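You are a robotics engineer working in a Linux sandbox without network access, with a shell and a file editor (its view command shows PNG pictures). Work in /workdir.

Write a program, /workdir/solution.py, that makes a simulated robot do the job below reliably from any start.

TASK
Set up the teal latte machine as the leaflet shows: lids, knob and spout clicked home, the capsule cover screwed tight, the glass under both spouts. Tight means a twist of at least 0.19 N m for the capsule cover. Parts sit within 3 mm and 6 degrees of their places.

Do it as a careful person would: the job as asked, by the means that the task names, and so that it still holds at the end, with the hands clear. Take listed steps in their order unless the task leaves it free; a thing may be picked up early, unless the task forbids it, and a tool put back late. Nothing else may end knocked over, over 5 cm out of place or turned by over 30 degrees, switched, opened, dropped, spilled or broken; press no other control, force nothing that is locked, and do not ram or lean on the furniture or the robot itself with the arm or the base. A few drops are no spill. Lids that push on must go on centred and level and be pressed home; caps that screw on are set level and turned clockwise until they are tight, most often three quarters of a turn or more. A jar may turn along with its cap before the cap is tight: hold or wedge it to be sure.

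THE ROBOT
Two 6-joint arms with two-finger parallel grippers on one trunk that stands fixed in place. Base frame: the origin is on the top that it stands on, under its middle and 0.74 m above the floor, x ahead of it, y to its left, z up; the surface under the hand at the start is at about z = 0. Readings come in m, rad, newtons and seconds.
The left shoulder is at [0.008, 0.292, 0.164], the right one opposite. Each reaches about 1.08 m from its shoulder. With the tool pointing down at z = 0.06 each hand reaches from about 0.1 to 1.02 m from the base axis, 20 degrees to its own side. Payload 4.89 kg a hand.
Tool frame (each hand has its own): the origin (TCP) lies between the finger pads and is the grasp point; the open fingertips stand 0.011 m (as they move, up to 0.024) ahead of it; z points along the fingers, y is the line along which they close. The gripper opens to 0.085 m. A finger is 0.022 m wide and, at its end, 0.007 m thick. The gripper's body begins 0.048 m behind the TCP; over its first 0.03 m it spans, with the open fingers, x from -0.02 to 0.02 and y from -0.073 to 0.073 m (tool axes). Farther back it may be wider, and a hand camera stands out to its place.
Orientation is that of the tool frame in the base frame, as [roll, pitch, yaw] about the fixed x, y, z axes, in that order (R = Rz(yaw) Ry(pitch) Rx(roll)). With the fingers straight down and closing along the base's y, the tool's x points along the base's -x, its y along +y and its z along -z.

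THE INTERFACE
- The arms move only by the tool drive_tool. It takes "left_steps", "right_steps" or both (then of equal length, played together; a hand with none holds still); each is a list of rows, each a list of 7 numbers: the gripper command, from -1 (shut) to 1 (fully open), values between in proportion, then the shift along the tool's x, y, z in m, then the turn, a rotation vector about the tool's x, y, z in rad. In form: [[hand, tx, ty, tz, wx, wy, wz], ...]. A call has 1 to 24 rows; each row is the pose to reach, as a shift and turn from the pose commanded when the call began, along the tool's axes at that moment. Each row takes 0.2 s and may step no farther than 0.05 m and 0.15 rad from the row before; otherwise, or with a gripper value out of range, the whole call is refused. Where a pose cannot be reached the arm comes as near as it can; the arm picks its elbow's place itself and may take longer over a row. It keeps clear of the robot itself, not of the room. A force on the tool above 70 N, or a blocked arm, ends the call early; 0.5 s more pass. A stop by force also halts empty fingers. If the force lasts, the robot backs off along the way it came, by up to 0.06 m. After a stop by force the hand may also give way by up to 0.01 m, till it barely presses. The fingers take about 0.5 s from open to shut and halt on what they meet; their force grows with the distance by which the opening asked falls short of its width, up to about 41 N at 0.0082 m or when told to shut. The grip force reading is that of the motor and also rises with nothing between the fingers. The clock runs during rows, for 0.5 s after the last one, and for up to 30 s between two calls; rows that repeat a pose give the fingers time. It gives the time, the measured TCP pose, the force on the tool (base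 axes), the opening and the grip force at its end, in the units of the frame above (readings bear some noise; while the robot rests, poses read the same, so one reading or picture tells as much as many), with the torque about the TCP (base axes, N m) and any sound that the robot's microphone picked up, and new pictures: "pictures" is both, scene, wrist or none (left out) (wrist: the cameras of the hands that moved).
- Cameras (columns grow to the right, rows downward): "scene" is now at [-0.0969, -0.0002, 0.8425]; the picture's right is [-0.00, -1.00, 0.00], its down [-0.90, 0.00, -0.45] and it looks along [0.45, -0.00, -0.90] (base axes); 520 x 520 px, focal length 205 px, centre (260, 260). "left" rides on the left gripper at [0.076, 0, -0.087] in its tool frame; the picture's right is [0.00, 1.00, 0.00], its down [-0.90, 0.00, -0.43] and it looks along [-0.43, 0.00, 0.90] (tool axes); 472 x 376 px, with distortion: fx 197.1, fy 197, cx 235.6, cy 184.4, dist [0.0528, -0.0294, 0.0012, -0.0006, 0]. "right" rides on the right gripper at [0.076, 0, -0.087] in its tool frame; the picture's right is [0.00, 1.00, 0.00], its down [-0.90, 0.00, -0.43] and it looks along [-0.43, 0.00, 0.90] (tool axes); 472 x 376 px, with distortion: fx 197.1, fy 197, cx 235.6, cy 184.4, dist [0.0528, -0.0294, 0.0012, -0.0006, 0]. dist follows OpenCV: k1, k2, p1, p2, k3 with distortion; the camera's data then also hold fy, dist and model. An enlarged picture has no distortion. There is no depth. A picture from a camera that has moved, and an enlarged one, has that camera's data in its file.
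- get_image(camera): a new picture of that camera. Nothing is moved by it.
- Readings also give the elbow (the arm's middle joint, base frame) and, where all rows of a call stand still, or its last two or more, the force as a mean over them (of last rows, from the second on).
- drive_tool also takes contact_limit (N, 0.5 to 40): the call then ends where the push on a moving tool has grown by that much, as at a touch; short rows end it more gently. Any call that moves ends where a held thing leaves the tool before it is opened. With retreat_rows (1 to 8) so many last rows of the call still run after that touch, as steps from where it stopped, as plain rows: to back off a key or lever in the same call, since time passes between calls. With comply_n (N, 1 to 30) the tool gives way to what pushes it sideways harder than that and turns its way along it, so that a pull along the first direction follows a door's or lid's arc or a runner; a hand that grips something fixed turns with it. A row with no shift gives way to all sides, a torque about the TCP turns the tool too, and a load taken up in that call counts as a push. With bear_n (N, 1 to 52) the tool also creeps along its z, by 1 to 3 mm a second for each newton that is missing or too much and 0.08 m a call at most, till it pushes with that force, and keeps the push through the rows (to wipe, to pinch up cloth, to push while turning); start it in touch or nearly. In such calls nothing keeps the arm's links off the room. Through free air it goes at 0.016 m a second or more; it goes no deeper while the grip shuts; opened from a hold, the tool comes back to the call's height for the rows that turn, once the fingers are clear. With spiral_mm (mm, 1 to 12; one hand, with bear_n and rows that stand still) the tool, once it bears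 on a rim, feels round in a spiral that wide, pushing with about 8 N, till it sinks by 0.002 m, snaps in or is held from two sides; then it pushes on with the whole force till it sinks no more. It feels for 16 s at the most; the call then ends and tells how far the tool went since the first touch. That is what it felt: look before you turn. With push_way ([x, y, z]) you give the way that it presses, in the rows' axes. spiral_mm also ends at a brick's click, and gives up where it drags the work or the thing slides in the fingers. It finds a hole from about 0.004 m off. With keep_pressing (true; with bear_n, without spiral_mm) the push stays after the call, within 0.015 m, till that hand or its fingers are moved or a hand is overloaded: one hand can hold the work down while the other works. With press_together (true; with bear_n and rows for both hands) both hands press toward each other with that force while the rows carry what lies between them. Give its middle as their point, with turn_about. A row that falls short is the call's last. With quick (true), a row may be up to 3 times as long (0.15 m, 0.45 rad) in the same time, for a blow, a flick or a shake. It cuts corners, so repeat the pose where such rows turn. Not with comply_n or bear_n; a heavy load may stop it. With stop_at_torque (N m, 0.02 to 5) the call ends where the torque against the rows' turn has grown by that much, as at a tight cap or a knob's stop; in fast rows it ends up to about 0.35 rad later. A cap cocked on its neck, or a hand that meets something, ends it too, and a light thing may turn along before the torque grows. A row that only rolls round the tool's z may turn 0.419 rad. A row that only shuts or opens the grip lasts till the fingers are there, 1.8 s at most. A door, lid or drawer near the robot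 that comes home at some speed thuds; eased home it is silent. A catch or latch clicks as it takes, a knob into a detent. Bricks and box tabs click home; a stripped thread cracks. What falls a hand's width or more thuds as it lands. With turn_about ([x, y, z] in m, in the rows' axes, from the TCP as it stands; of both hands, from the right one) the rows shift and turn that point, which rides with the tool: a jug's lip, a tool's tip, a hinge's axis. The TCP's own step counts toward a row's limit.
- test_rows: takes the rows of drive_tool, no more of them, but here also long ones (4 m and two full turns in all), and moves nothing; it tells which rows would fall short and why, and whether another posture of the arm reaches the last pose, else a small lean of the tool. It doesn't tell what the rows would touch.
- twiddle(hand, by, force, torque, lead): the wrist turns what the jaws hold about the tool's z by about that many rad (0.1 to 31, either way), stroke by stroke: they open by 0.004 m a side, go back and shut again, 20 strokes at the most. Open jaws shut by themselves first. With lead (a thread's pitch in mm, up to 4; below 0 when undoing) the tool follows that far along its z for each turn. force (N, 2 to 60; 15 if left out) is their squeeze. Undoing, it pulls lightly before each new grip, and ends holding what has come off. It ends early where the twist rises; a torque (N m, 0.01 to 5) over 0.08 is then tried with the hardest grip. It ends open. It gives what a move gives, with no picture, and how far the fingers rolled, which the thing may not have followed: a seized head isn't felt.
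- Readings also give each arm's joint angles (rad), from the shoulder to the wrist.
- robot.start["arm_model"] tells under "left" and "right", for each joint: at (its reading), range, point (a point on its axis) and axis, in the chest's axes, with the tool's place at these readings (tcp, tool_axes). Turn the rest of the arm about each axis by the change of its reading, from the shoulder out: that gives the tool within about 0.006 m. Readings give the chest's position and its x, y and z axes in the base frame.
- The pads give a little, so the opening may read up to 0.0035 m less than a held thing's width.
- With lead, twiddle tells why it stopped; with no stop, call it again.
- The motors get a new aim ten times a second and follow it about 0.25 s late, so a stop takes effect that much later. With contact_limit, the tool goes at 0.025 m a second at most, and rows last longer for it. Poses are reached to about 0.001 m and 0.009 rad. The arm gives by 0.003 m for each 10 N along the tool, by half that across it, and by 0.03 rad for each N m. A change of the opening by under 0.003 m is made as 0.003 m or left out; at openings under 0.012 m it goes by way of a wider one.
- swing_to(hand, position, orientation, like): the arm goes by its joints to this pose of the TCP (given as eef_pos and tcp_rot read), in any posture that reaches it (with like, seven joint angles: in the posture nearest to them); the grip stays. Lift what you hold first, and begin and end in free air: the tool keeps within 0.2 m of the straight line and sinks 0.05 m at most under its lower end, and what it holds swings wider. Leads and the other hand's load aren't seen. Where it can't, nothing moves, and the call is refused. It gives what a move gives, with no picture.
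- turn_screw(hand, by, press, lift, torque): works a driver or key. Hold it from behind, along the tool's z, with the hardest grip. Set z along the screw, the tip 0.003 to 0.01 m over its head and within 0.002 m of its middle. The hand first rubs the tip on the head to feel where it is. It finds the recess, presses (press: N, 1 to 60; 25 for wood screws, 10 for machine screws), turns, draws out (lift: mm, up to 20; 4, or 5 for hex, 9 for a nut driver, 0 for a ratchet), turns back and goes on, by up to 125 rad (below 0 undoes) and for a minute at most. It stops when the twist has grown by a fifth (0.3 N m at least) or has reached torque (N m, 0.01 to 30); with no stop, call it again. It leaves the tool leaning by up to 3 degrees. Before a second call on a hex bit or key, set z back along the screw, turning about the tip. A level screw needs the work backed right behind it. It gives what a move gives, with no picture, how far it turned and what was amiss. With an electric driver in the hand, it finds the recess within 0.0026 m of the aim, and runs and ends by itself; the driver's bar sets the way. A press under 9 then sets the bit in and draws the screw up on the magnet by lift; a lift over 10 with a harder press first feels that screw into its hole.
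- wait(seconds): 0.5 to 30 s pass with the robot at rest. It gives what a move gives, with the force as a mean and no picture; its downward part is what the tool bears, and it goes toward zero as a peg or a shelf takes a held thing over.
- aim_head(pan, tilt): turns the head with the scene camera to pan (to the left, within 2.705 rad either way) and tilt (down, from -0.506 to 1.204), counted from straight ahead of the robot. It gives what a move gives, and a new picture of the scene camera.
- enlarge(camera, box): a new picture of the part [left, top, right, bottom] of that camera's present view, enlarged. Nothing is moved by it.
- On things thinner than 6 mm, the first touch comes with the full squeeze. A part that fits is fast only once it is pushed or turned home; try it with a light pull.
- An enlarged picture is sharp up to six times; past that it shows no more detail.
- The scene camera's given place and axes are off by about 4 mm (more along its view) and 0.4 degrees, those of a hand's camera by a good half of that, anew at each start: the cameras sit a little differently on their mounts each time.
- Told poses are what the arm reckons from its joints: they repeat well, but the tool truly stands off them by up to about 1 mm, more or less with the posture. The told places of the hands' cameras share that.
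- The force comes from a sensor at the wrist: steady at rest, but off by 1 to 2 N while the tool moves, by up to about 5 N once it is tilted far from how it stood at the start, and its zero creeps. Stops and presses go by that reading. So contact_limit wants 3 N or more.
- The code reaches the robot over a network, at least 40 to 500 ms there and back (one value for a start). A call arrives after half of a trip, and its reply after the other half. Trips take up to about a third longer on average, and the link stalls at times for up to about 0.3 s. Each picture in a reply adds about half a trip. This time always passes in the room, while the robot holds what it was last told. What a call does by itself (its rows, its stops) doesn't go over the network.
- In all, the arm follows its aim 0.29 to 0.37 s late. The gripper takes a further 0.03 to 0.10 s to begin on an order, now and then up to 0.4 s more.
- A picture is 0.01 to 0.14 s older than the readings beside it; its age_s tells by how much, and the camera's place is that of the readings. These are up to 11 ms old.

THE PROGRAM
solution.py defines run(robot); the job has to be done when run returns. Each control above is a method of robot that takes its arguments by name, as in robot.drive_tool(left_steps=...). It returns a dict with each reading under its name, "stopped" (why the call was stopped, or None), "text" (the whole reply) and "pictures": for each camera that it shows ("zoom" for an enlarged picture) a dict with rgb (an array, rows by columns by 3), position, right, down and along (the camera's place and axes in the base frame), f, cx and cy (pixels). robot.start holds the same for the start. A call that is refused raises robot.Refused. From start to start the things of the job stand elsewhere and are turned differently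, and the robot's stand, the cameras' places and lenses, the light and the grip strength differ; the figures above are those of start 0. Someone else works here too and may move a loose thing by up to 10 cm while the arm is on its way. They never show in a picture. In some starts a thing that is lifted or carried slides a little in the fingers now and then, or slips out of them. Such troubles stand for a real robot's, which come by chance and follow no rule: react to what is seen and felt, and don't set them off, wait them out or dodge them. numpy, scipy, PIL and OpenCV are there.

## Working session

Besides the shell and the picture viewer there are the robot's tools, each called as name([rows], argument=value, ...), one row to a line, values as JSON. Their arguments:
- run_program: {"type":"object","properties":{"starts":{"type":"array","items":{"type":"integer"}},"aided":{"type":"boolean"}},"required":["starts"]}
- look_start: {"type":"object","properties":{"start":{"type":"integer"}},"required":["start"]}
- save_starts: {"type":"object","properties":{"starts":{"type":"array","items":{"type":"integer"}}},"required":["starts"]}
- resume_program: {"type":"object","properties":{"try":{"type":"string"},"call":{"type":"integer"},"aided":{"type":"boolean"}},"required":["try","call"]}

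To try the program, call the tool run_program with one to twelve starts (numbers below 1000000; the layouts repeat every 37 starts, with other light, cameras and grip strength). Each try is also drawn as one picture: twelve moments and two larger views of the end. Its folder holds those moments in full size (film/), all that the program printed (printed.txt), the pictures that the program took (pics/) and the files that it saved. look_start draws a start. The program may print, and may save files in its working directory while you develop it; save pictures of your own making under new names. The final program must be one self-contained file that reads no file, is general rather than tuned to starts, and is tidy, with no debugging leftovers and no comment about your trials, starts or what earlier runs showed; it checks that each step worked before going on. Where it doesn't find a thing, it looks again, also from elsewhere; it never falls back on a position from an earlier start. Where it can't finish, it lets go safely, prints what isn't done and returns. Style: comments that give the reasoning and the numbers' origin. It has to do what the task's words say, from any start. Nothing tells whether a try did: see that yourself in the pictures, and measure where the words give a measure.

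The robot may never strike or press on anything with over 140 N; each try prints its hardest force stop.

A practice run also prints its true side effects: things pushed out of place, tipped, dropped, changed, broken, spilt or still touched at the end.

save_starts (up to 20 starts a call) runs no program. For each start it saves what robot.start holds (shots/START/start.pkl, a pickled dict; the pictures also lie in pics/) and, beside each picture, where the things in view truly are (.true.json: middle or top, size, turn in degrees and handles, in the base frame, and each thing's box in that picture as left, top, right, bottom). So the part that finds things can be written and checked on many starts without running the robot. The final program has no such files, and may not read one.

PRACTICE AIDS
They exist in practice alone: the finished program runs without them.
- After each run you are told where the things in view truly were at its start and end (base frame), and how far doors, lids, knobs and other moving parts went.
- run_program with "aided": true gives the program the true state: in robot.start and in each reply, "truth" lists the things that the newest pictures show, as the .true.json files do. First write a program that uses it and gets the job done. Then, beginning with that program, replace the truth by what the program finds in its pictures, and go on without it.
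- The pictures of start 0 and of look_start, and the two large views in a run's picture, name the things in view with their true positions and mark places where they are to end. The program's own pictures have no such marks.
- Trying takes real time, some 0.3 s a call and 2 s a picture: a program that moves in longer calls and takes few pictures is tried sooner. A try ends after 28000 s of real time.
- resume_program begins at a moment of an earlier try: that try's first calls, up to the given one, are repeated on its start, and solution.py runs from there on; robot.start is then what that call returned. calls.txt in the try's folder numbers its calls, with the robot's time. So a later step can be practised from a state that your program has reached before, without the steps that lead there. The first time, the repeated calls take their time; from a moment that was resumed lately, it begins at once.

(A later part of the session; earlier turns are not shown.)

run_program(starts=[49,51,53,54,55,59], aided=true)

```text
start 49: the program ran to its end; ended at 1172 s after 609 calls; force stops 0; side effects: none; picture: runs/024_start49/film.png
truly, at the start (base frame, m): teal latte machine middle [0.364, 0.098, 0.092], turned -94.0 degrees; small drip tray middle [0.205, 0.28, 0.012], turned 133.0 degrees; drip grid middle [0.095, 0.196, 0.007], turned 11.0 degrees; tall water tank middle [0.51, 0.35, 0.07], turned -50.0 degrees; purple coffee capsule middle [0.101, -0.014, 0.013], turned 117.0 degrees; short milk container middle [0.416, -0.278, 0.048], turned -163.0 degrees; suction tube middle [0.239, -0.206, 0.069], turned -87.0 degrees; latte glass middle [0.221, 0.472, 0.038], turned 139.0 degrees; water tank lid middle [0.464, 0.521, 0.013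], turned 110.0 degrees; capsule cover middle [0.204, -0.003, 0.023], turned -41.0 degrees; frothing lid middle [0.106, -0.168, 0.015], turned -143.0 degrees; froth knob middle [0.305, -0.135, 0.011], turned 90.0 degrees; milk spout middle [0.236, -0.134, 0.038], turned -87.0 degrees; leaflet middle [0.579, 0.072, 0.233], turned -89.0 degrees; drying block middle [0.237, -0.16, 0.018], turned -87.0 degrees; letter d middle [0.393, -0.396, 0.038], turned -90.0 degrees
truly, at the end (base frame, m): teal latte machine middle [0.364, 0.097, 0.092], turned -94.0 degrees; small drip tray middle [0.318, 0.098, 0.02], turned 86.0 degrees; drip grid middle [0.318, 0.098, 0.033], turned -94.0 degrees; tall water tank middle [0.425, 0.283, 0.06], turned -94.0 degrees; purple coffee capsule middle [0.389, 0.092, 0.188], turned 83.0 degrees; short milk container middle [0.312, 0.007, 0.06], turned 85.0 degrees; suction tube middle [0.241, -0.204, 0.069], turned -107.0 degrees; latte glass middle [0.317, 0.098, 0.078], turned -29.0 degrees; water tank lid middle [0.464, 0.521, 0.013], turned 110.0 degrees; capsule cover middle [0.389, 0.093, 0.198], turned -4.0 degrees; frothing lid middle [0.312, 0.007, 0.116], turned -94.0 degrees; froth knob middle [0.305, -0.135, 0.011], turned 90.0 degrees; milk spout middle [0.303, 0.058, 0.134], turned -94.0 degrees; leaflet middle [0.579, 0.072, 0.233], turned -89.0 degrees; letter d middle [0.393, -0.396, 0.038], turned -90.0 degrees; letter h middle [0.337, -0.396, 0.038], turned -90.0 degrees
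FAIL #192 116s water tank from z354 -> [425, 282, 60] foot 0 tilt 76 
FAIL #407 137s suction tube from z237 -> [241, -204, 69] foot 6 tilt 3 
off: 4
calls 609 time 1171 cpu 193

start 51: the program ran to its end; ended at 1895 s after 973 calls; force stops 0; side effects: lm glass broken; picture: runs/024_start51/film.png
truly, at the start (base frame, m): teal latte machine middle [0.404, 0.038, 0.092], turned -92.0 degrees; small drip tray middle [0.248, 0.165, 0.012], turned 81.0 degrees; drip grid middle [0.132, 0.226, 0.007], turned -32.0 degrees; tall water tank middle [0.408, 0.258, 0.07], turned -176.0 degrees; purple coffee capsule middle [0.245, -0.074, 0.013], turned -40.0 degrees; short milk container middle [0.178, -0.237, 0.048], turned 2.0 degrees; suction tube middle [0.42, -0.28, 0.069], turned -93.0 degrees; latte glass middle [0.546, 0.365, 0.038], turned -177.0 degrees; water tank lid middle [0.297, 0.297, 0.013], turned -172.0 degrees; capsule cover middle [0.163, -0.001, 0.023], turned 158.0 degrees; frothing lid middle [0.509, -0.285, 0.015], turned 38.0 degrees; froth knob middle [0.136, -0.119, 0.011], turned 130.0 degrees; milk spout middle [0.423, -0.208, 0.038], turned -93.0 degrees; leaflet middle [0.622, 0.037, 0.233], turned -92.0 degrees; letter d middle [0.443, -0.446, 0.038], turned -90.0 degrees; letter e middle [0.443, -0.492, 0.038], turned -90.0 degrees
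truly, at the end (base frame, m): teal latte machine middle [0.404, 0.038, 0.092], turned -92.0 degrees; small drip tray middle [0.358, 0.036, 0.02], turned -92.0 degrees; drip grid middle [0.359, 0.036, 0.033], turned -92.0 degrees; tall water tank middle [0.427, 0.129, 0.082], turned -92.0 degrees; short milk container middle [0.355, -0.055, 0.06], turned -92.0 degrees; suction tube middle [0.42, -0.28, 0.069], turned -93.0 degrees; water tank lid middle [0.427, 0.129, 0.159], turned -91.0 degrees; capsule cover middle [0.429, 0.035, 0.198], turned -40.0 degrees; frothing lid middle [0.478, -0.093, 0.043], turned -172.0 degrees; froth knob middle [0.136, -0.119, 0.011], turned 130.0 degrees; milk spout middle [0.423, -0.208, 0.038], turned -93.0 degrees; leaflet middle [0.622, 0.037, 0.233], turned -92.0 degrees; drying block middle [0.422, -0.234, 0.018], turned -93.0 degrees; letter d middle [0.443, -0.446, 0.038], turned -90.0 degrees; letter h middle [0.387, -0.446, 0.038], turned -90.0 degrees; letter e middle [0.443, -0.492, 0.038], turned -90.0 degrees
OK   #134 87s water tank from z186 -> [408, 257, 70] foot 0 tilt 0 
OK   #200 107s tank lid from z231 -> [298, 297, 13] foot 0 tilt 0 
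OK   #272 83s capsule from z203 -> [245, -75, 13] foot 0 tilt 0 
OK   #336 280s capsule cover from z258 -> [93, 39, 23] foot 0 tilt 180 
OK   #468 111s milk container from z140 -> [209, -150, 48] foot 0 tilt 0 ['TRUTH MOVED short milk container [0.178, -0.237, 0.048] -> [ x1', 'milk container does not show where it was. x1']
FAIL #544 441s frothing lid from z167 -> [478, -93, 43] foot 28 tilt 180 ['frothing lid is nowhere to be seen. x2']
FAIL #745 524s glass from z217 -> [-9176, -1890, -60713] foot -60766 tilt 44 ['glass is nowhere to be seen. x3']
off: 5
calls 973 time 1895 cpu 353

start 53: the program ran to its end; ended at 1692 s after 729 calls; force stops 0; side effects: none; picture: runs/024_start53/film.png
truly, at the start (base frame, m): teal latte machine middle [0.395, 0.033, 0.092], turned -90.0 degrees; small drip tray middle [0.358, 0.258, 0.012], turned 133.0 degrees; drip grid middle [0.487, 0.256, 0.007], turned -31.0 degrees; tall water tank middle [0.55, 0.406, 0.07], turned -143.0 degrees; purple coffee capsule middle [0.267, -0.059, 0.013], turned 104.0 degrees; short milk container middle [0.412, -0.218, 0.048], turned 6.0 degrees; suction tube middle [0.263, -0.236, 0.069], turned -98.0 degrees; latte glass middle [0.416, 0.356, 0.038], turned -72.0 degrees; water tank lid middle [0.176, 0.274, 0.013], turned 97.0 degrees; capsule cover middle [0.209, 0.062, 0.023], turned -132.0 degrees; frothing lid middle [0.21, -0.357, 0.015], turned 147.0 degrees; froth knob middle [0.211, -0.015, 0.011], turned 113.0 degrees; milk spout middle [0.274, -0.165, 0.038], turned -98.0 degrees; leaflet middle [0.624, 0.03, 0.233], turned -90.0 degrees; letter d middle [0.443, -0.446, 0.038], turned -90.0 degrees; drying block middle [0.27, -0.19, 0.018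], turned -98.0 degrees
truly, at the end (base frame, m): teal latte machine middle [0.395, 0.033, 0.092], turned -90.0 degrees; small drip tray middle [0.35, 0.03, 0.02], turned -90.0 degrees; drip grid middle [0.349, 0.03, 0.033], turned -90.0 degrees; tall water tank middle [0.415, 0.124, 0.082], turned 90.0 degrees; short milk container middle [0.346, -0.18, 0.052], turned 49.0 degrees; suction tube middle [0.263, -0.236, 0.069], turned -98.0 degrees; latte glass middle [0.348, 0.03, 0.078], turned 115.0 degrees; water tank lid middle [0.415, 0.124, 0.159], turned 90.0 degrees; capsule cover middle [0.42, 0.03, 0.198], turned 97.0 degrees; frothing lid middle [0.21, -0.357, 0.015], turned 147.0 degrees; froth knob middle [0.211, -0.015, 0.011], turned 113.0 degrees; milk spout middle [0.274, -0.165, 0.038], turned -98.0 degrees; leaflet middle [0.624, 0.03, 0.233], turned -90.0 degrees; letter d middle [0.443, -0.446, 0.038], turned -90.0 degrees; letter h middle [0.387, -0.446, 0.038], turned -90.0 degrees; letter e middle [0.443, -0.492, 0.038], turned -90.0 degrees
OK   #0 316s drip tray from z82 -> [329, 296, 12] foot 0 tilt 0 ['TRUTH MOVED small drip tray [0.358, 0.258, 0.012] -> [0.327, x1', 'drip tray does not show where it was. x1']
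OK   #138 239s drip grid from z122 -> [198, -202, 7] foot 0 tilt 0 
FAIL #433 690s milk container from z146 -> [346, -180, 52] foot -1 tilt 67 ['milk container is nowhere to be seen. x3']
off: 5
calls 729 time 1691 cpu 287

start 54: the program ran to its end; ended at 1819 s after 759 calls; force stops 0; side effects: none; picture: runs/024_start54/film.png
truly, at the start (base frame, m): teal latte machine middle [0.385, 0.031, 0.092], turned -92.0 degrees; small drip tray middle [0.26, 0.231, 0.012], turned -109.0 degrees; drip grid middle [0.194, 0.127, 0.007], turned -113.0 degrees; tall water tank middle [0.445, 0.242, 0.07], turned 76.0 degrees; purple coffee capsule middle [0.215, -0.246, 0.013], turned 153.0 degrees; short milk container middle [0.543, -0.251, 0.048], turned -72.0 degrees; suction tube middle [0.3, -0.239, 0.069], turned -90.0 degrees; latte glass middle [0.347, 0.354, 0.038], turned -85.0 degrees; water tank lid middle [0.567, 0.426, 0.013], turned -151.0 degrees; capsule cover middle [0.12, -0.026, 0.023], turned -125.0 degrees; frothing lid middle [0.335, -0.352, 0.015], turned -31.0 degrees; froth knob middle [0.161, -0.115, 0.011], turned 91.0 degrees; milk spout middle [0.3, -0.167, 0.038], turned -90.0 degrees; leaflet middle [0.62, 0.021, 0.233], turned -91.0 degrees; letter d middle [0.443, -0.446, 0.038], turned -90.0 degrees; letter h middle [0.387, -0.446, 0.038], turned -90.0 degrees
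truly, at the end (base frame, m): teal latte machine middle [0.385, 0.031, 0.092], turned -92.0 degrees; small drip tray middle [0.34, 0.03, 0.02], turned -92.0 degrees; drip grid middle [0.34, 0.03, 0.033], turned 87.0 degrees; tall water tank middle [0.418, 0.144, 0.098], turned -61.0 degrees; purple coffee capsule middle [0.411, 0.027, 0.188], turned 166.0 degrees; short milk container middle [0.337, -0.062, 0.06], turned -92.0 degrees; suction tube middle [0.303, -0.239, 0.069], turned -75.0 degrees; latte glass middle [0.339, 0.03, 0.078], turned 80.0 degrees; water tank lid middle [0.567, 0.426, 0.013], turned -151.0 degrees; capsule cover middle [0.41, 0.028, 0.198], turned 93.0 degrees; frothing lid middle [0.337, -0.062, 0.116], turned -92.0 degrees; froth knob middle [0.161, -0.115, 0.011], turned 91.0 degrees; milk spout middle [0.326, -0.011, 0.134], turned -93.0 degrees; leaflet middle [0.62, 0.021, 0.233], turned -91.0 degrees; letter d middle [0.443, -0.446, 0.038], turned -90.0 degrees; letter h middle [0.387, -0.446, 0.038], turned -90.0 degrees
FAIL #143 477s water tank from z192 -> [418, 144, 98] foot 28 tilt 0 ['water tank is nowhere to be seen. x3']
OK   #420 222s capsule cover from z297 -> [163, -17, 23] foot 0 tilt 0 
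FAIL #569 333s suction tube from z282 -> [303, -239, 69] foot 6 tilt 5 
off: 4
calls 759 time 1818 cpu 308

start 55: the program ran to its end; ended at 7224 s after 5092 calls; force stops 0; side effects: none; picture: runs/024_start55/film.png
truly, at the start (base frame, m): teal latte machine middle [0.284, -0.018, 0.092], turned -86.0 degrees; small drip tray middle [0.28, 0.198, 0.012], turned 114.0 degrees; drip grid middle [0.1, -0.026, 0.007], turned -87.0 degrees; tall water tank middle [0.329, 0.321, 0.07], turned 75.0 degrees; short milk container middle [0.378, -0.289, 0.048], turned -112.0 degrees; suction tube middle [0.229, -0.299, 0.069], turned -124.0 degrees; latte glass middle [0.114, 0.112, 0.038], turned -101.0 degrees; water tank lid middle [0.13, 0.208, 0.013], turned 161.0 degrees; capsule cover middle [0.071, -0.128, 0.023], turned 100.0 degrees; frothing lid middle [0.306, -0.406, 0.015], turned -5.0 degrees; froth knob middle [0.225, -0.377, 0.011], turned -134.0 degrees; milk spout middle [0.269, -0.239, 0.038], turned -124.0 degrees; leaflet middle [0.524, -0.07, 0.233], turned -90.0 degrees; drying block middle [0.254, -0.261, 0.018], turned -124.0 degrees
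truly, at the end (base frame, m): teal latte machine middle [0.284, -0.018, 0.092], turned -86.0 degrees; small drip tray middle [0.237, -0.025, 0.02], turned 94.0 degrees; drip grid middle [0.236, -0.025, 0.033], turned -86.0 degrees; tall water tank middle [0.299, 0.073, 0.082], turned -86.0 degrees; short milk container middle [0.246, -0.116, 0.06], turned -87.0 degrees; suction tube middle [0.251, -0.13, 0.083], turned -28.0 degrees; latte glass middle [0.236, -0.025, 0.078], turned -80.0 degrees; water tank lid middle [0.321, 0.26, 0.013], turned -86.0 degrees; capsule cover middle [0.309, -0.019, 0.198], turned -81.0 degrees; frothing lid middle [0.246, -0.116, 0.116], turned -87.0 degrees; froth knob middle [0.251, -0.13, 0.142], turned -92.0 degrees; leaflet middle [0.524, -0.07, 0.233], turned -90.0 degrees; drying block middle [0.254, -0.261, 0.018], turned -124.0 degrees; letter d middle [0.343, -0.546, 0.038], turned -90.0 degrees
OK   #233 136s water tank from z202 -> [358, 430, 43] foot 0 tilt 90 
FAIL #321 5465s tank lid ['tank lid does not go into its seat. x12', 'tank lid does not sit in its place. x2', 'tank lid does not show where it was. x1']
OK   #4875 250s froth knob from z126 -> [235, -356, 11] foot 0 tilt 0 
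FAIL #4950 162s milk spout from z225 -> [134, -346, 6] foot -4 tilt 90 
OK   #5002 338s glass from z98 -> [126, 75, 38] foot 0 tilt 0 
off: ['drip grid 3.4 mm 0 deg', 'tank lid 238.1 mm 0 deg', 'milk spout 285.2 mm -125 deg']
calls 5092 time 7223 cpu 694

start 59: the program ran to its end; ended at 8435 s after 5170 calls; force stops 0; side effects: none; picture: runs/024_start59/film.png
truly, at the start (base frame, m): teal latte machine middle [0.364, 0.08, 0.092], turned -91.0 degrees; small drip tray middle [0.192, 0.325, 0.012], turned -14.0 degrees; drip grid middle [0.186, 0.17, 0.007], turned -43.0 degrees; tall water tank middle [0.391, 0.302, 0.07], turned -89.0 degrees; purple coffee capsule middle [0.238, 0.008, 0.013], turned -75.0 degrees; short milk container middle [0.472, -0.276, 0.048], turned -1.0 degrees; suction tube middle [0.257, -0.207, 0.069], turned -86.0 degrees; latte glass middle [0.33, 0.519, 0.038], turned -5.0 degrees; water tank lid middle [0.389, 0.417, 0.013], turned -27.0 degrees; capsule cover middle [0.166, -0.24, 0.023], turned 134.0 degrees; frothing lid middle [0.4, -0.171, 0.015], turned 95.0 degrees; froth knob middle [0.323, -0.133, 0.011], turned -9.0 degrees; milk spout middle [0.252, -0.135, 0.038], turned -86.0 degrees; leaflet middle [0.574, 0.08, 0.233], turned -90.0 degrees; letter d middle [0.393, -0.396, 0.038], turned -90.0 degrees; letter e middle [0.393, -0.442, 0.038], turned -90.0 degrees
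truly, at the end (base frame, m): teal latte machine middle [0.365, 0.08, 0.092], turned -91.0 degrees; small drip tray middle [0.317, 0.078, 0.02], turned 89.0 degrees; drip grid middle [0.318, 0.077, 0.033], turned -91.0 degrees; tall water tank middle [0.386, 0.171, 0.082], turned 89.0 degrees; short milk container middle [0.318, -0.013, 0.06], turned -91.0 degrees; suction tube middle [0.257, -0.207, 0.069], turned -85.0 degrees; latte glass middle [0.317, 0.078, 0.078], turned 6.0 degrees; water tank lid middle [0.386, 0.171, 0.159], turned 89.0 degrees; capsule cover middle [0.389, 0.077, 0.198], turned -55.0 degrees; frothing lid middle [0.4, -0.24, 0.015], turned -91.0 degrees; froth knob middle [0.286, -0.133, 0.011], turned 0.0 degrees; milk spout middle [0.251, -0.135, 0.038], turned -86.0 degrees; leaflet middle [0.574, 0.08, 0.233], turned -90.0 degrees; letter d middle [0.393, -0.396, 0.038], turned -90.0 degrees; letter h middle [0.337, -0.396, 0.038], turned -90.0 degrees; letter e middle [0.393, -0.442, 0.038], turned -90.0 degrees
OK   #0 326s drip tray from z84 -> [220, 260, 12] foot 0 tilt 0 
OK   #148 123s drip grid from z128 -> [237, 136, 7] foot 0 tilt 0 
OK   #278 107s tank lid from z184 -> [395, 419, 13] foot 0 tilt 0 
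OK   #354 94s capsule ['TRUTH MOVED purple coffee capsule [0.238, 0.008, 0.013] -> [ x1', 'capsule does not show where it was. x1']
OK   #452 133s milk container from z218 -> [470, -314, 38] foot 0 tilt 90 ['TRUTH MOVED frothing lid [0.4, -0.171, 0.015] -> [0.397, -0. x1']
FAIL #526 7191s frothing lid from z161 -> [382, -143, 15] foot 0 tilt 0 ['TRUTH MOVED froth knob [0.323, -0.133, 0.011] -> [0.286, -0. x1', 'frothing lid does not go into its seat. x14']
OK   #5080 241s glass from z267 -> [395, 486, 25] foot -14 tilt 86 
off: 5
calls 5170 time 8434 cpu 542
```

```bash
cd /workdir && ls runs | tail -30 && wc -l src/*.py && ls dev tools
```

```text
019_start225
019_start228
019_start229
019_start231
020_start225
020_start229
020_start230
020_start231
020_start232
020_start233
021_start12
021_start13
021_start14
021_start15
021_start16
021_start17
021_start18
021_start19
021_start20
021_start21
021_start22
021_start23
022_start22
023_start22
024_start49
024_start51
024_start53
024_start54
024_start55
024_start59
    89 src/a_geom.py
   162 src/b_shape.py
   292 src/c_kit.py
   255 src/d_view.py
   237 src/e_find.py
   231 src/f_arm.py
   261 src/g_cell.py
   290 src/h_plan.py
   198 src/i_look.py
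   377 src/j_job.py
  2392 total
dev:
aided.py
cases.py
cases1.py
cases2.py
e1.py
e2.py
e3.py
e4.py
log.py
m1.py
m2.py
m3.py
m4.py
m5.py
m6.py
mastlook.py
mkatt.py
names.py
only_survey.py
sabo.py
slips.py
t1.py
t10.py
t11.py
t12.py
t13.py
t14.py
t15.py
t16.py
t17.py
t18.py
t19.py
t2.py
t20.py
t21.py
t22.py
t23.py
t24.py
t25.py
t26.py
t27.py
t28.py
t29.py
t3.py
t30.py
t31.py
t32.py
t33.py
t34.py
t35.py
t36.py
t4.py
t40.py
t41.py
t5.py
t50.py
t51.py
t52.py
t53.py
t54.py
t55.py
t56.py
t57.py
t58.py
t59.py
t6.py
t60.py
t61.py
t7.py
t70.py
t71.py
t72.py
t73.py
t74.py
t75.py
t76.py
t77.py
t78.py
t79.py
t8.py
t80.py
t81.py
t82.py
t83.py
t84.py
t85.py
t86.py
t87.py
t88.py
t89.py
t9.py
t90.py
t91.py
t92.py
t93.py
t94.py
t95.py
u1.py
u10.py
u11.py
u2.py
u3.py
u4.py
u5.py
u6.py
u7.py
u8.py
u9.py
xlib.py

tools:
build.py
dims.py
dv.py
ed.py
layouts.py
mets.py
mklay.py
mont.py
showlog.py
tri.py
```

```bash
cd /workdir && cat src/j_job.py
```

```text
# ---------------------------------------------------------------- the job

# Where a part lands on its seat's rim, it is tried at these offsets (m), in steps smaller than the tightest fit.
# The fingers centre it between them, so it is likelier to be off along the pads (x).
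PECKS = sorted(((.9 * MM * (i + j % 2 / 2), .8 * MM * j) for i in range(-5, 5) for j in range(-3, 4)),
               key=lambda peck: math.hypot(peck[0] / 1.6, peck[1]))[:40]


class Job(Surveyor):

    # --- measuring

    def measure(self, hand, part, afresh=False):
        """Put a loose part's place right by a close look, or give it up if it isn't there."""
        pose = self.places[part]
        view = self.look(hand, apply(pose, part.shape.hull))
        view.places = without(self.places, part)
        # The tube, where it stands just in front of the lens, hides a whole part.
        if visible(view, part.shape, pose) < .2:
            return
        if afresh:
            # From some sides it can't be told which way a lying part's mouth points.
            lying = [attitude for attitude in self.attitudes([part]) if fallen(attitude[1])]
            _, _, self.places[part] = identify(view, lying, (part, pose))
            if lean_of(inv(pose) @ self.places[part]) > 30 * DEG:
                raise Trouble(f'the {part.name} lies otherwise than it seemed')
        self.places[part], met = locate(view, part, pose)
        # The earlier look was good to 4 mm. A part that has been moved may still fit with some of its edges.
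        if met < .45 or norm((middle_of(part, self.places[part]) - middle_of(part, pose))[:3, 3]) > 8 * MM:
            self.lose(part, pose)
            raise Trouble(f'the {part.name} does not show where it was')

    def measure_load(self, hand):
        """See how the load sits in the fingers, where it may have slid. If the picture doesn't tell, touch will."""
        part, pose = hand.load[0], hand.load_pose
        view = self.look(hand, apply(pose, part.shape.hull), .02)
        pads = hand.pose @ shift(z=fingertip(hand.width) - 7 * MM)
        found, met = seek(view, part.shape, pose, BY_ITS_HEAD if part in IN_BLOCK else IN_HAND, pads)
        if met > .4 and visible(view, part.shape, pose) > .5:
            hand.load = part, inv(hand.pose) @ found

    def measure_seat(self, hand, part):
        """The seat as this camera sees it from here.

        The load is measured from the same place, so the errors of camera and arm cancel out.
        """
        host = self.places[part.host]
        reach = max(part.radius + .015, .045)
        mouth = apply(host @ part.seat, [(x, y, part.depth) for x in (-reach, reach) for y in (-reach, reach)])
        view = self.look(hand, mouth, 0)
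        # By itself a dark or a clear host can mislead, so the machine is first fitted with all that sits on it.
        seen = inv(view.pose) @ host
        terms = [(view, thing.shape, lambda x, there=inv(host) @ self.places[thing]: seen @ nudge(x) @ there)
                 for thing in (MACHINE, *self.seated)]
        # A recess has edges only 3 mm apart in the picture, so a plain fit may settle on the wrong one.
        plain = fit(terms, AS_A_WHOLE, (5, 3, 2, 1.2, .8, .8))
        rivals = [fit(terms, AS_A_WHOLE, (2, 1.2, .8, .8), start)
                  for start in hunt(view, MACHINE.shape, self.places[MACHINE], 2 * AS_A_WHOLE, host)[:3]]
        x, met = max([plain] + rivals, key=lambda result: result[1] + .02 * (result is plain))
        # If the machine has just been found anew, it is this picture that is poor.
        if met < .4 and not self.failures[MACHINE, part]:
            self.failures[MACHINE, part] += 1
            self.lose(MACHINE, self.places[MACHINE])
            raise Trouble('the machine does not show where it was')
        closer, met = refit(view, part.host.shape, host @ nudge(x), WITH_PLAY, (2, 1, .8, .8))
        return self.seat_of(part, closer if met > SEEN else host @ nudge(x))

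    def measure_hole(self, hand, part, spot):
        """The hole in which a part is to wait: its own seat, if the spot lies that high, or else that in the block."""
        if spot[2, 3] > BLOCK.height:
            return self.measure_seat(hand, part)
        self.measure(hand, BLOCK)
        return self.places[BLOCK] @ IN_BLOCK[part]

    # --- taking

    def grasp(self, plan):
        part, hand, width = plan.part, plan.hand, plan.grip.width
        self.idle(self.other(hand), [plan.rest])
        self.travel(hand, hover(part, self.places[part], plan.tool))
        self.jaws(hand, opened(width))
        self.measure(hand, part, afresh=fallen(self.places[part]))
        goal = self.places[part] @ plan.tool
        self.go(hand, hover(part, self.places[part], plan.tool))
        self.line(hand, goal, contact_limit=5)
        # The lowest grips leave only a millimetre under the fingers, so a touch at the very end is the bench.
        if norm(hand.pose[:3, 3] - goal[:3, 3]) > 3 * MM:
            self.lose(part, self.places[part])
            raise Trouble(f'the fingers met something on their way down to the {part.name}')
        # Someone may have moved it meanwhile, so the last look comes just before the fingers shut.
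        self.measure(hand, part)
        pose = self.places[part]
        self.settle(hand, pose @ plan.tool, within=.4 * MM)
        # The capsule is thin and gets half the squeeze.
        self.jaws(hand, width - (4 * MM if part is CAPSULE else 10 * MM))
        if not hand.opening + MM < hand.width < width + 2 * MM:
            self.jaws(hand, opened(width))
            self.lose(part, pose)
            raise Trouble(f'the fingers did not meet the {part.name}')
        hand.load = part, inv(hand.pose) @ self.places.pop(part)

    def take(self, plan):
        self.grasp(plan)
        self.go(plan.hand, hover(plan.part, plan.hand.load_pose, plan.tool), .012)
        self.measure_load(plan.hand)

    # --- placing

    def set_down(self, hand, spot):
        """Lower the load onto this spot of the bench till it touches, or into the hole there, and let go."""
        part = hand.load[0]
        self.travel(hand, hand.carrying_to(self.way_in(part, spot)[0]), .05)
        self.measure_load(hand)
        if on_bench(part, spot):
            self.go(hand, hand.carrying_to(raised(spot, 8 * MM)), 8 * MM, contact_limit=5)
            self.line(hand, hand.carrying_to(raised(spot, -.02)), 2 * MM, contact_limit=4)
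        else:
            spot = standing(*self.measure_hole(hand, part, spot)[:2, 3], yaw_of(spot), spot[2, 3])
            self.insert(hand, part, spot)
        pose = kept_level(part, spot, hand.load_pose)
        try:
            self.let_go(hand)
        finally:
            self.places[part] = pose
            # What is laid on its side may roll or tip, and has to be found anew.
            if fallen(pose) or part in self.dropped:
                self.dropped.add(part)
                self.lose(part, pose)

    def put(self, plan):
        part, hand = plan.part, plan.hand
        self.idle(self.other(hand), [plan.rest])
        # The machine may have been moved meanwhile, by up to 0.1 m.
        self.travel(hand, hand.carrying_to(self.way_in(part, self.seat_of(part) @ plan.spin)[0]), .11)
        self.measure_load(hand)
        goal = self.measure_seat(hand, part) @ plan.spin
        if part is GLASS:
            # It has only millimetres to spare over the grid's edge, and may have slid down in the fingers.
            self.go(hand, hand.carrying_to(self.way_in(part, goal)[0]), contact_limit=5)
        self.insert(hand, part, goal)
        try:
            if part is COVER:
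                self.screw(hand)
            elif part.catch and plan.grip in part.grips:
                # The pads hold some 25 N along them before they slide.
                self.press(hand, 18)
        finally:
            # Whatever goes wrong now, a pull at the part would take its host along.
            self.let_go(hand)
        self.places[part] = goal
        self.finish(hand, part, shift(*self.places[MACHINE][:3, 1] * TRAY_OUT * (part is TRAY)) @ goal)

    def finish(self, hand, part, home):
        """Bring a part that has entered its seat to this pose, and check it."""
        if part is TRAY:
            self.slide_tray(hand)
        elif part.catch and part is not COVER and not self.fast:
            # The spout may swing as the fingers let go, and once it has clicked it can't be turned any more.
            if part is SPOUT:
                self.check(hand, part, home, pressed=False)
            self.press_with_fingertips(hand, part)
        self.places[part] = home
        found = self.check(hand, part, home)
        # What looks the same turned by half counts as unturned, since further seats go by its axes.
        seat = self.places[part.host] @ part.seat
        self.places[part] = seat @ turn(z=yaw_of(inv(seat) @ found) * (part is COVER))
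        self.seated.append(part)

    def insert(self, hand, part, goal):
        """Lower the load till it lies in its seat, or on its catch. Where it meets the rim, try beside."""
        def entered():
            """The glass just stands on the grid. Other parts must be about halfway from rim to catch."""
            slack = np.clip(.4 * (part.depth - part.catch), 2 * MM, 5 * MM) if part.depth else 5 * MM
            return hand.load_pose[2, 3] - goal[2, 3] < part.catch + slack

        # A push far from the pads would tip the part in the fingers; a thin stem may rub as it goes in.
        limit = 7 if part in (TUBE, KNOB, SPOUT) and np.hypot(*inv(hand.load[1])[:2, 3]) < .035 else 4
        for peck in PECKS[:1] * 2 + PECKS[1:] * bool(part.depth):
            _, entry, there = self.way_in(part, shift(*apply(turn(z=hand.pads_yaw), (*peck, 0))) @ goal)
            self.go(hand, hand.carrying_to(entry), 8 * MM, contact_limit=5)
            self.settle(hand, hand.carrying_to(entry), hand.load[1][:3, 3])
            self.line(hand, hand.carrying_to(raised(there, -3 * MM)), 1.5 * MM, contact_limit=limit)
            if not entered():
                self.measure_load(hand)
            if entered():
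                return
            self.go(hand, raised(hand.pose, entry[2, 3] - hand.load_pose[2, 3]), 5 * MM)
        raise Trouble(f'the {part.name} does not go into its seat')

    def press(self, hand, force):
        """Push down till there is a click or this force. The arm gives, so that 3 mm add 7 N."""
        start, free, asked = hand.pose, hand.force[2], 0
        while not self.fast and hand.force[2] - free < force and asked < (force / 2 + 3) * MM:
            asked += 3 * MM
            if self.drive(hand, [raised(hand.pose, -k * MM) for k in (1, 2, 3, 3, 3)])['stopped']:
                return
        if asked:
            # Rows count from the pose that was asked for: this only takes the strain off the arm.
            self.line(hand, raised(hand.pose, asked - (start[2, 3] - hand.pose[2, 3])), 4 * MM)

    def press_with_fingertips(self, hand, part):
        """Push a part home from above, with more than the 45 N that the stiffest catch takes."""
        way = self.fingertip_press(hand, part)
        if way is None:
            raise Trouble(f'no room to press the {part.name} home')
        self.jaws(hand, 0)
        self.travel(hand, way[0])
        for _ in range(2):
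            self.go(hand, raised(way[1], 6 * MM), contact_limit=5)
            self.line(hand, raised(way[1], -4 * MM), 1.5 * MM, contact_limit=4)
            self.press(hand, 50)
            self.go(hand, way[0])
            if self.fast:
                return

    def screw(self, hand):
        """Turn the cover till it is tight: 0.3 N m, half as much again as is asked for."""
        rolled = 0
        for _ in range(4):
            text = self.call('twiddle', hand=hand.side, by=6.3, force=25, torque=.3, lead=2)['text']
            rolled += float(re.search(r'rolled: ([-\d.]+)', text)[1])
            if 'torque asked' in text:
                break
        self.fast = 'torque asked' in text and rolled > 1.5 * math.pi
        if not self.fast:
            # Tight after less than three quarters of a turn, it sits cocked; never tight, it has missed the thread.
            self.call('twiddle', hand=hand.side, by=-min(rolled, 9) - 2, force=25, lead=-2)
            raise Trouble('the capsule cover has not run down its thread')

    def let_go(self, hand):
        if hand.load:
            self.places[hand.load[0]], hand.load = hand.load_pose, None
        self.jaws(hand, opened(hand.width + MM))
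        self.go(hand, backed(hand.pose), .012)

    def slide_tray(self, hand):
        way = self.tray_push(hand, self.places)
        if way is None:
            raise Trouble('no room to push the drip tray in')
        above, before, home = way
        self.jaws(hand, 0)
        self.travel(hand, above)
        self.go(hand, before, contact_limit=5)
        self.line(hand, between(before, home, 1.12), 2.5 * MM, contact_limit=5)
        self.go(hand, between(hand.pose, before, .3))
        self.go(hand, raised(hand.pose, .06))

    def check(self, hand, part, goal, pressed=True):
        """See that a part has stayed in its seat, if need be by a second look from elsewhere. Gives its pose."""
        if hand.opening < .01:
            self.jaws(hand, .085)
        # The cover's handle may have come to point anywhere.
        spins = part.turns[:12] if part is COVER else [np.eye(4)]
        goal = goal if pressed else raised(goal, part.catch)
        view = self.look(hand, apply(goal, part.shape.hull))
        for again in (False, True):
            view = again and self.go_and_see(hand, part, goal, .012, distance=.25) or view
            pose = max((goal @ spin for spin in spins), key=lambda pose: refit(view, part.shape, pose, LET_GO[0])[1])
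            found, met = seek(view, part.shape, pose, LET_GO, middle_of(part, pose), doubt=.08)
            off = inv(goal) @ found
            # Without a click, only its height can tell that a part is past its catch. The cover has to be tight.
            past = not (part.catch and pressed) or part is not COVER and off[2, 3] < part.catch / 2
            askew = lean_of(off) if len(part.turns) > 2 else norm(rotvec(off))
            placed = met > .4 and norm(off[:2, 3]) < 2.4 * MM and abs(off[2, 3]) < 3 * MM and askew < 4.5 * DEG
            if placed and (past or self.fast):
                return found
        if self.fast:
            print(f'The {part.name} is fast, but the pictures do not show it squarely in its place.')
            return found
        self.places[part] = found
        if met < SEEN:
            self.lose(part, goal)
        raise Trouble(f'the {part.name} does not sit in its place')

    # --- the whole job

    def back_off(self):
        """Bring a hand that is among things out into free air: up, back along itself, or out of the bay."""
        for hand in self.hands:
            space = self.space(hand)
            here = space.gaps(hand.joints, hand.width, hand.load)[0]
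            if here < .015 or hand.pose[2, 3] < .12:
                lines = [chain([hand.pose, shift(*length * way) @ hand.pose], 5)[1:]
                         for way in (UP, -hand.pose[:3, 2], np.array([-1, 0, .03])) for length in (.07, .03)]
                gaps = np.array([space.gaps(hand.solve(line), hand.width, hand.load) for line in lines])
                merits = np.where(gaps.min(1) > min(here, 0) - 2 * MM, gaps.sum(1), -np.inf)
                if np.isfinite(merits.max()):
                    self.line(hand, lines[merits.argmax()][-1], .01, contact_limit=10)

    def choose(self, part):
        """The plan that puts a part in, or that makes way for it; if need be, with both arms out of the way."""
        for _ in range(2):
            if plan := self.plan(part) or self.detour(part):
                return plan
            self.retire(*self.hands)
        return None

    def home_of(self, part):
        """Where a part that has entered its seat, and is not held, has to end; or None."""
        for spin in part.turns if part in self.places else ():
            seat = self.places[part.host] @ part.seat
            x, y, z = apply(inv(seat), self.places[part][:3, 3])
            if (abs(x) < 4 * MM and -4 * MM - TRAY_OUT * (part is TRAY) < y < 4 * MM and z < part.catch + 3 * MM
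                    and norm(rotvec(inv(seat @ spin) @ self.places[part])) < 10 * DEG):
                return seat @ spin
        return None

    def hand_on(self, plan, tries):
        """Bring a load to where it was to go, by what is known now; or else set it down, to be taken afresh."""
        onward = self.plan(plan.part, plan.spot, plan) if tries < (4 if plan.part in IN_BLOCK else 2) else None
        if onward and onward.spot is None:
            self.put(onward)
        elif onward:
            self.idle(self.other(plan.hand), [onward.rest])
            self.set_down(plan.hand, onward.spot @ onward.spin)
        elif (spot := self.parking(plan.hand)) is not None:
            self.set_down(plan.hand, spot)
        else:
            self.retire(*self.hands)
            raise Trouble(f'no room to set the {plan.part.name} down')

    def install(self, part):
        """Take a part to its seat and bring it home, setting aside what is in the way."""
        plan, tries, troubled, self.fast = None, 0, False, False
        for _ in range(30):
            try:
                if troubled:
                    self.back_off()
                troubled = False
                self.survey(part)
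                if plan and plan.hand.load:
                    self.hand_on(plan, tries)
                # What will not go home at the second time is taken out and put in afresh.
                elif plan and (home := self.home_of(part)) is not None and (self.fast or tries < 2):
                    self.finish(plan.hand, part, home)
                else:
                    plan, tries = self.choose(part), 0
                    if not plan:
                        break
                    self.take(plan)
            except Trouble as trouble:
                print(f'Trouble: {trouble}.')
                troubled, tries = True, tries + 1
                if plan:
                    self.failures.update([(plan.hand, plan.grip), (plan.hand, plan.part)])
                if max(self.failures[MACHINE], self.failures[part]) > 2:
                    break
            if part in self.seated:
                return
        raise Trouble(f'the {part.name} could not be fitted')

    def wind_up(self):
        """Set down what is still held, and bring the hands clear."""
        self.wary |= bool(self.missing())
        for hand in sorted(self.hands, key=lambda hand: not hand.load):
            try:
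                self.back_off()
                if hand.load and (spot := self.parking(hand)) is not None:
                    self.set_down(hand, spot)
                self.retire(hand)
            except Trouble as trouble:
                print(f'Trouble: {trouble}.')


def run(robot):
    job = Job(robot)
    try:
        for part in PARTS:
            job.install(part)
    except Exception as trouble:
        # Whatever the reason, the hands must not be left holding something, or among the things.
        print(f'Giving up: {trouble}.')
    job.wind_up()
    left = [part.name for part in PARTS if part not in job.seated]
    print(f'Not fitted: {", ".join(left)}.' if left else 'The latte machine is set up.')
```

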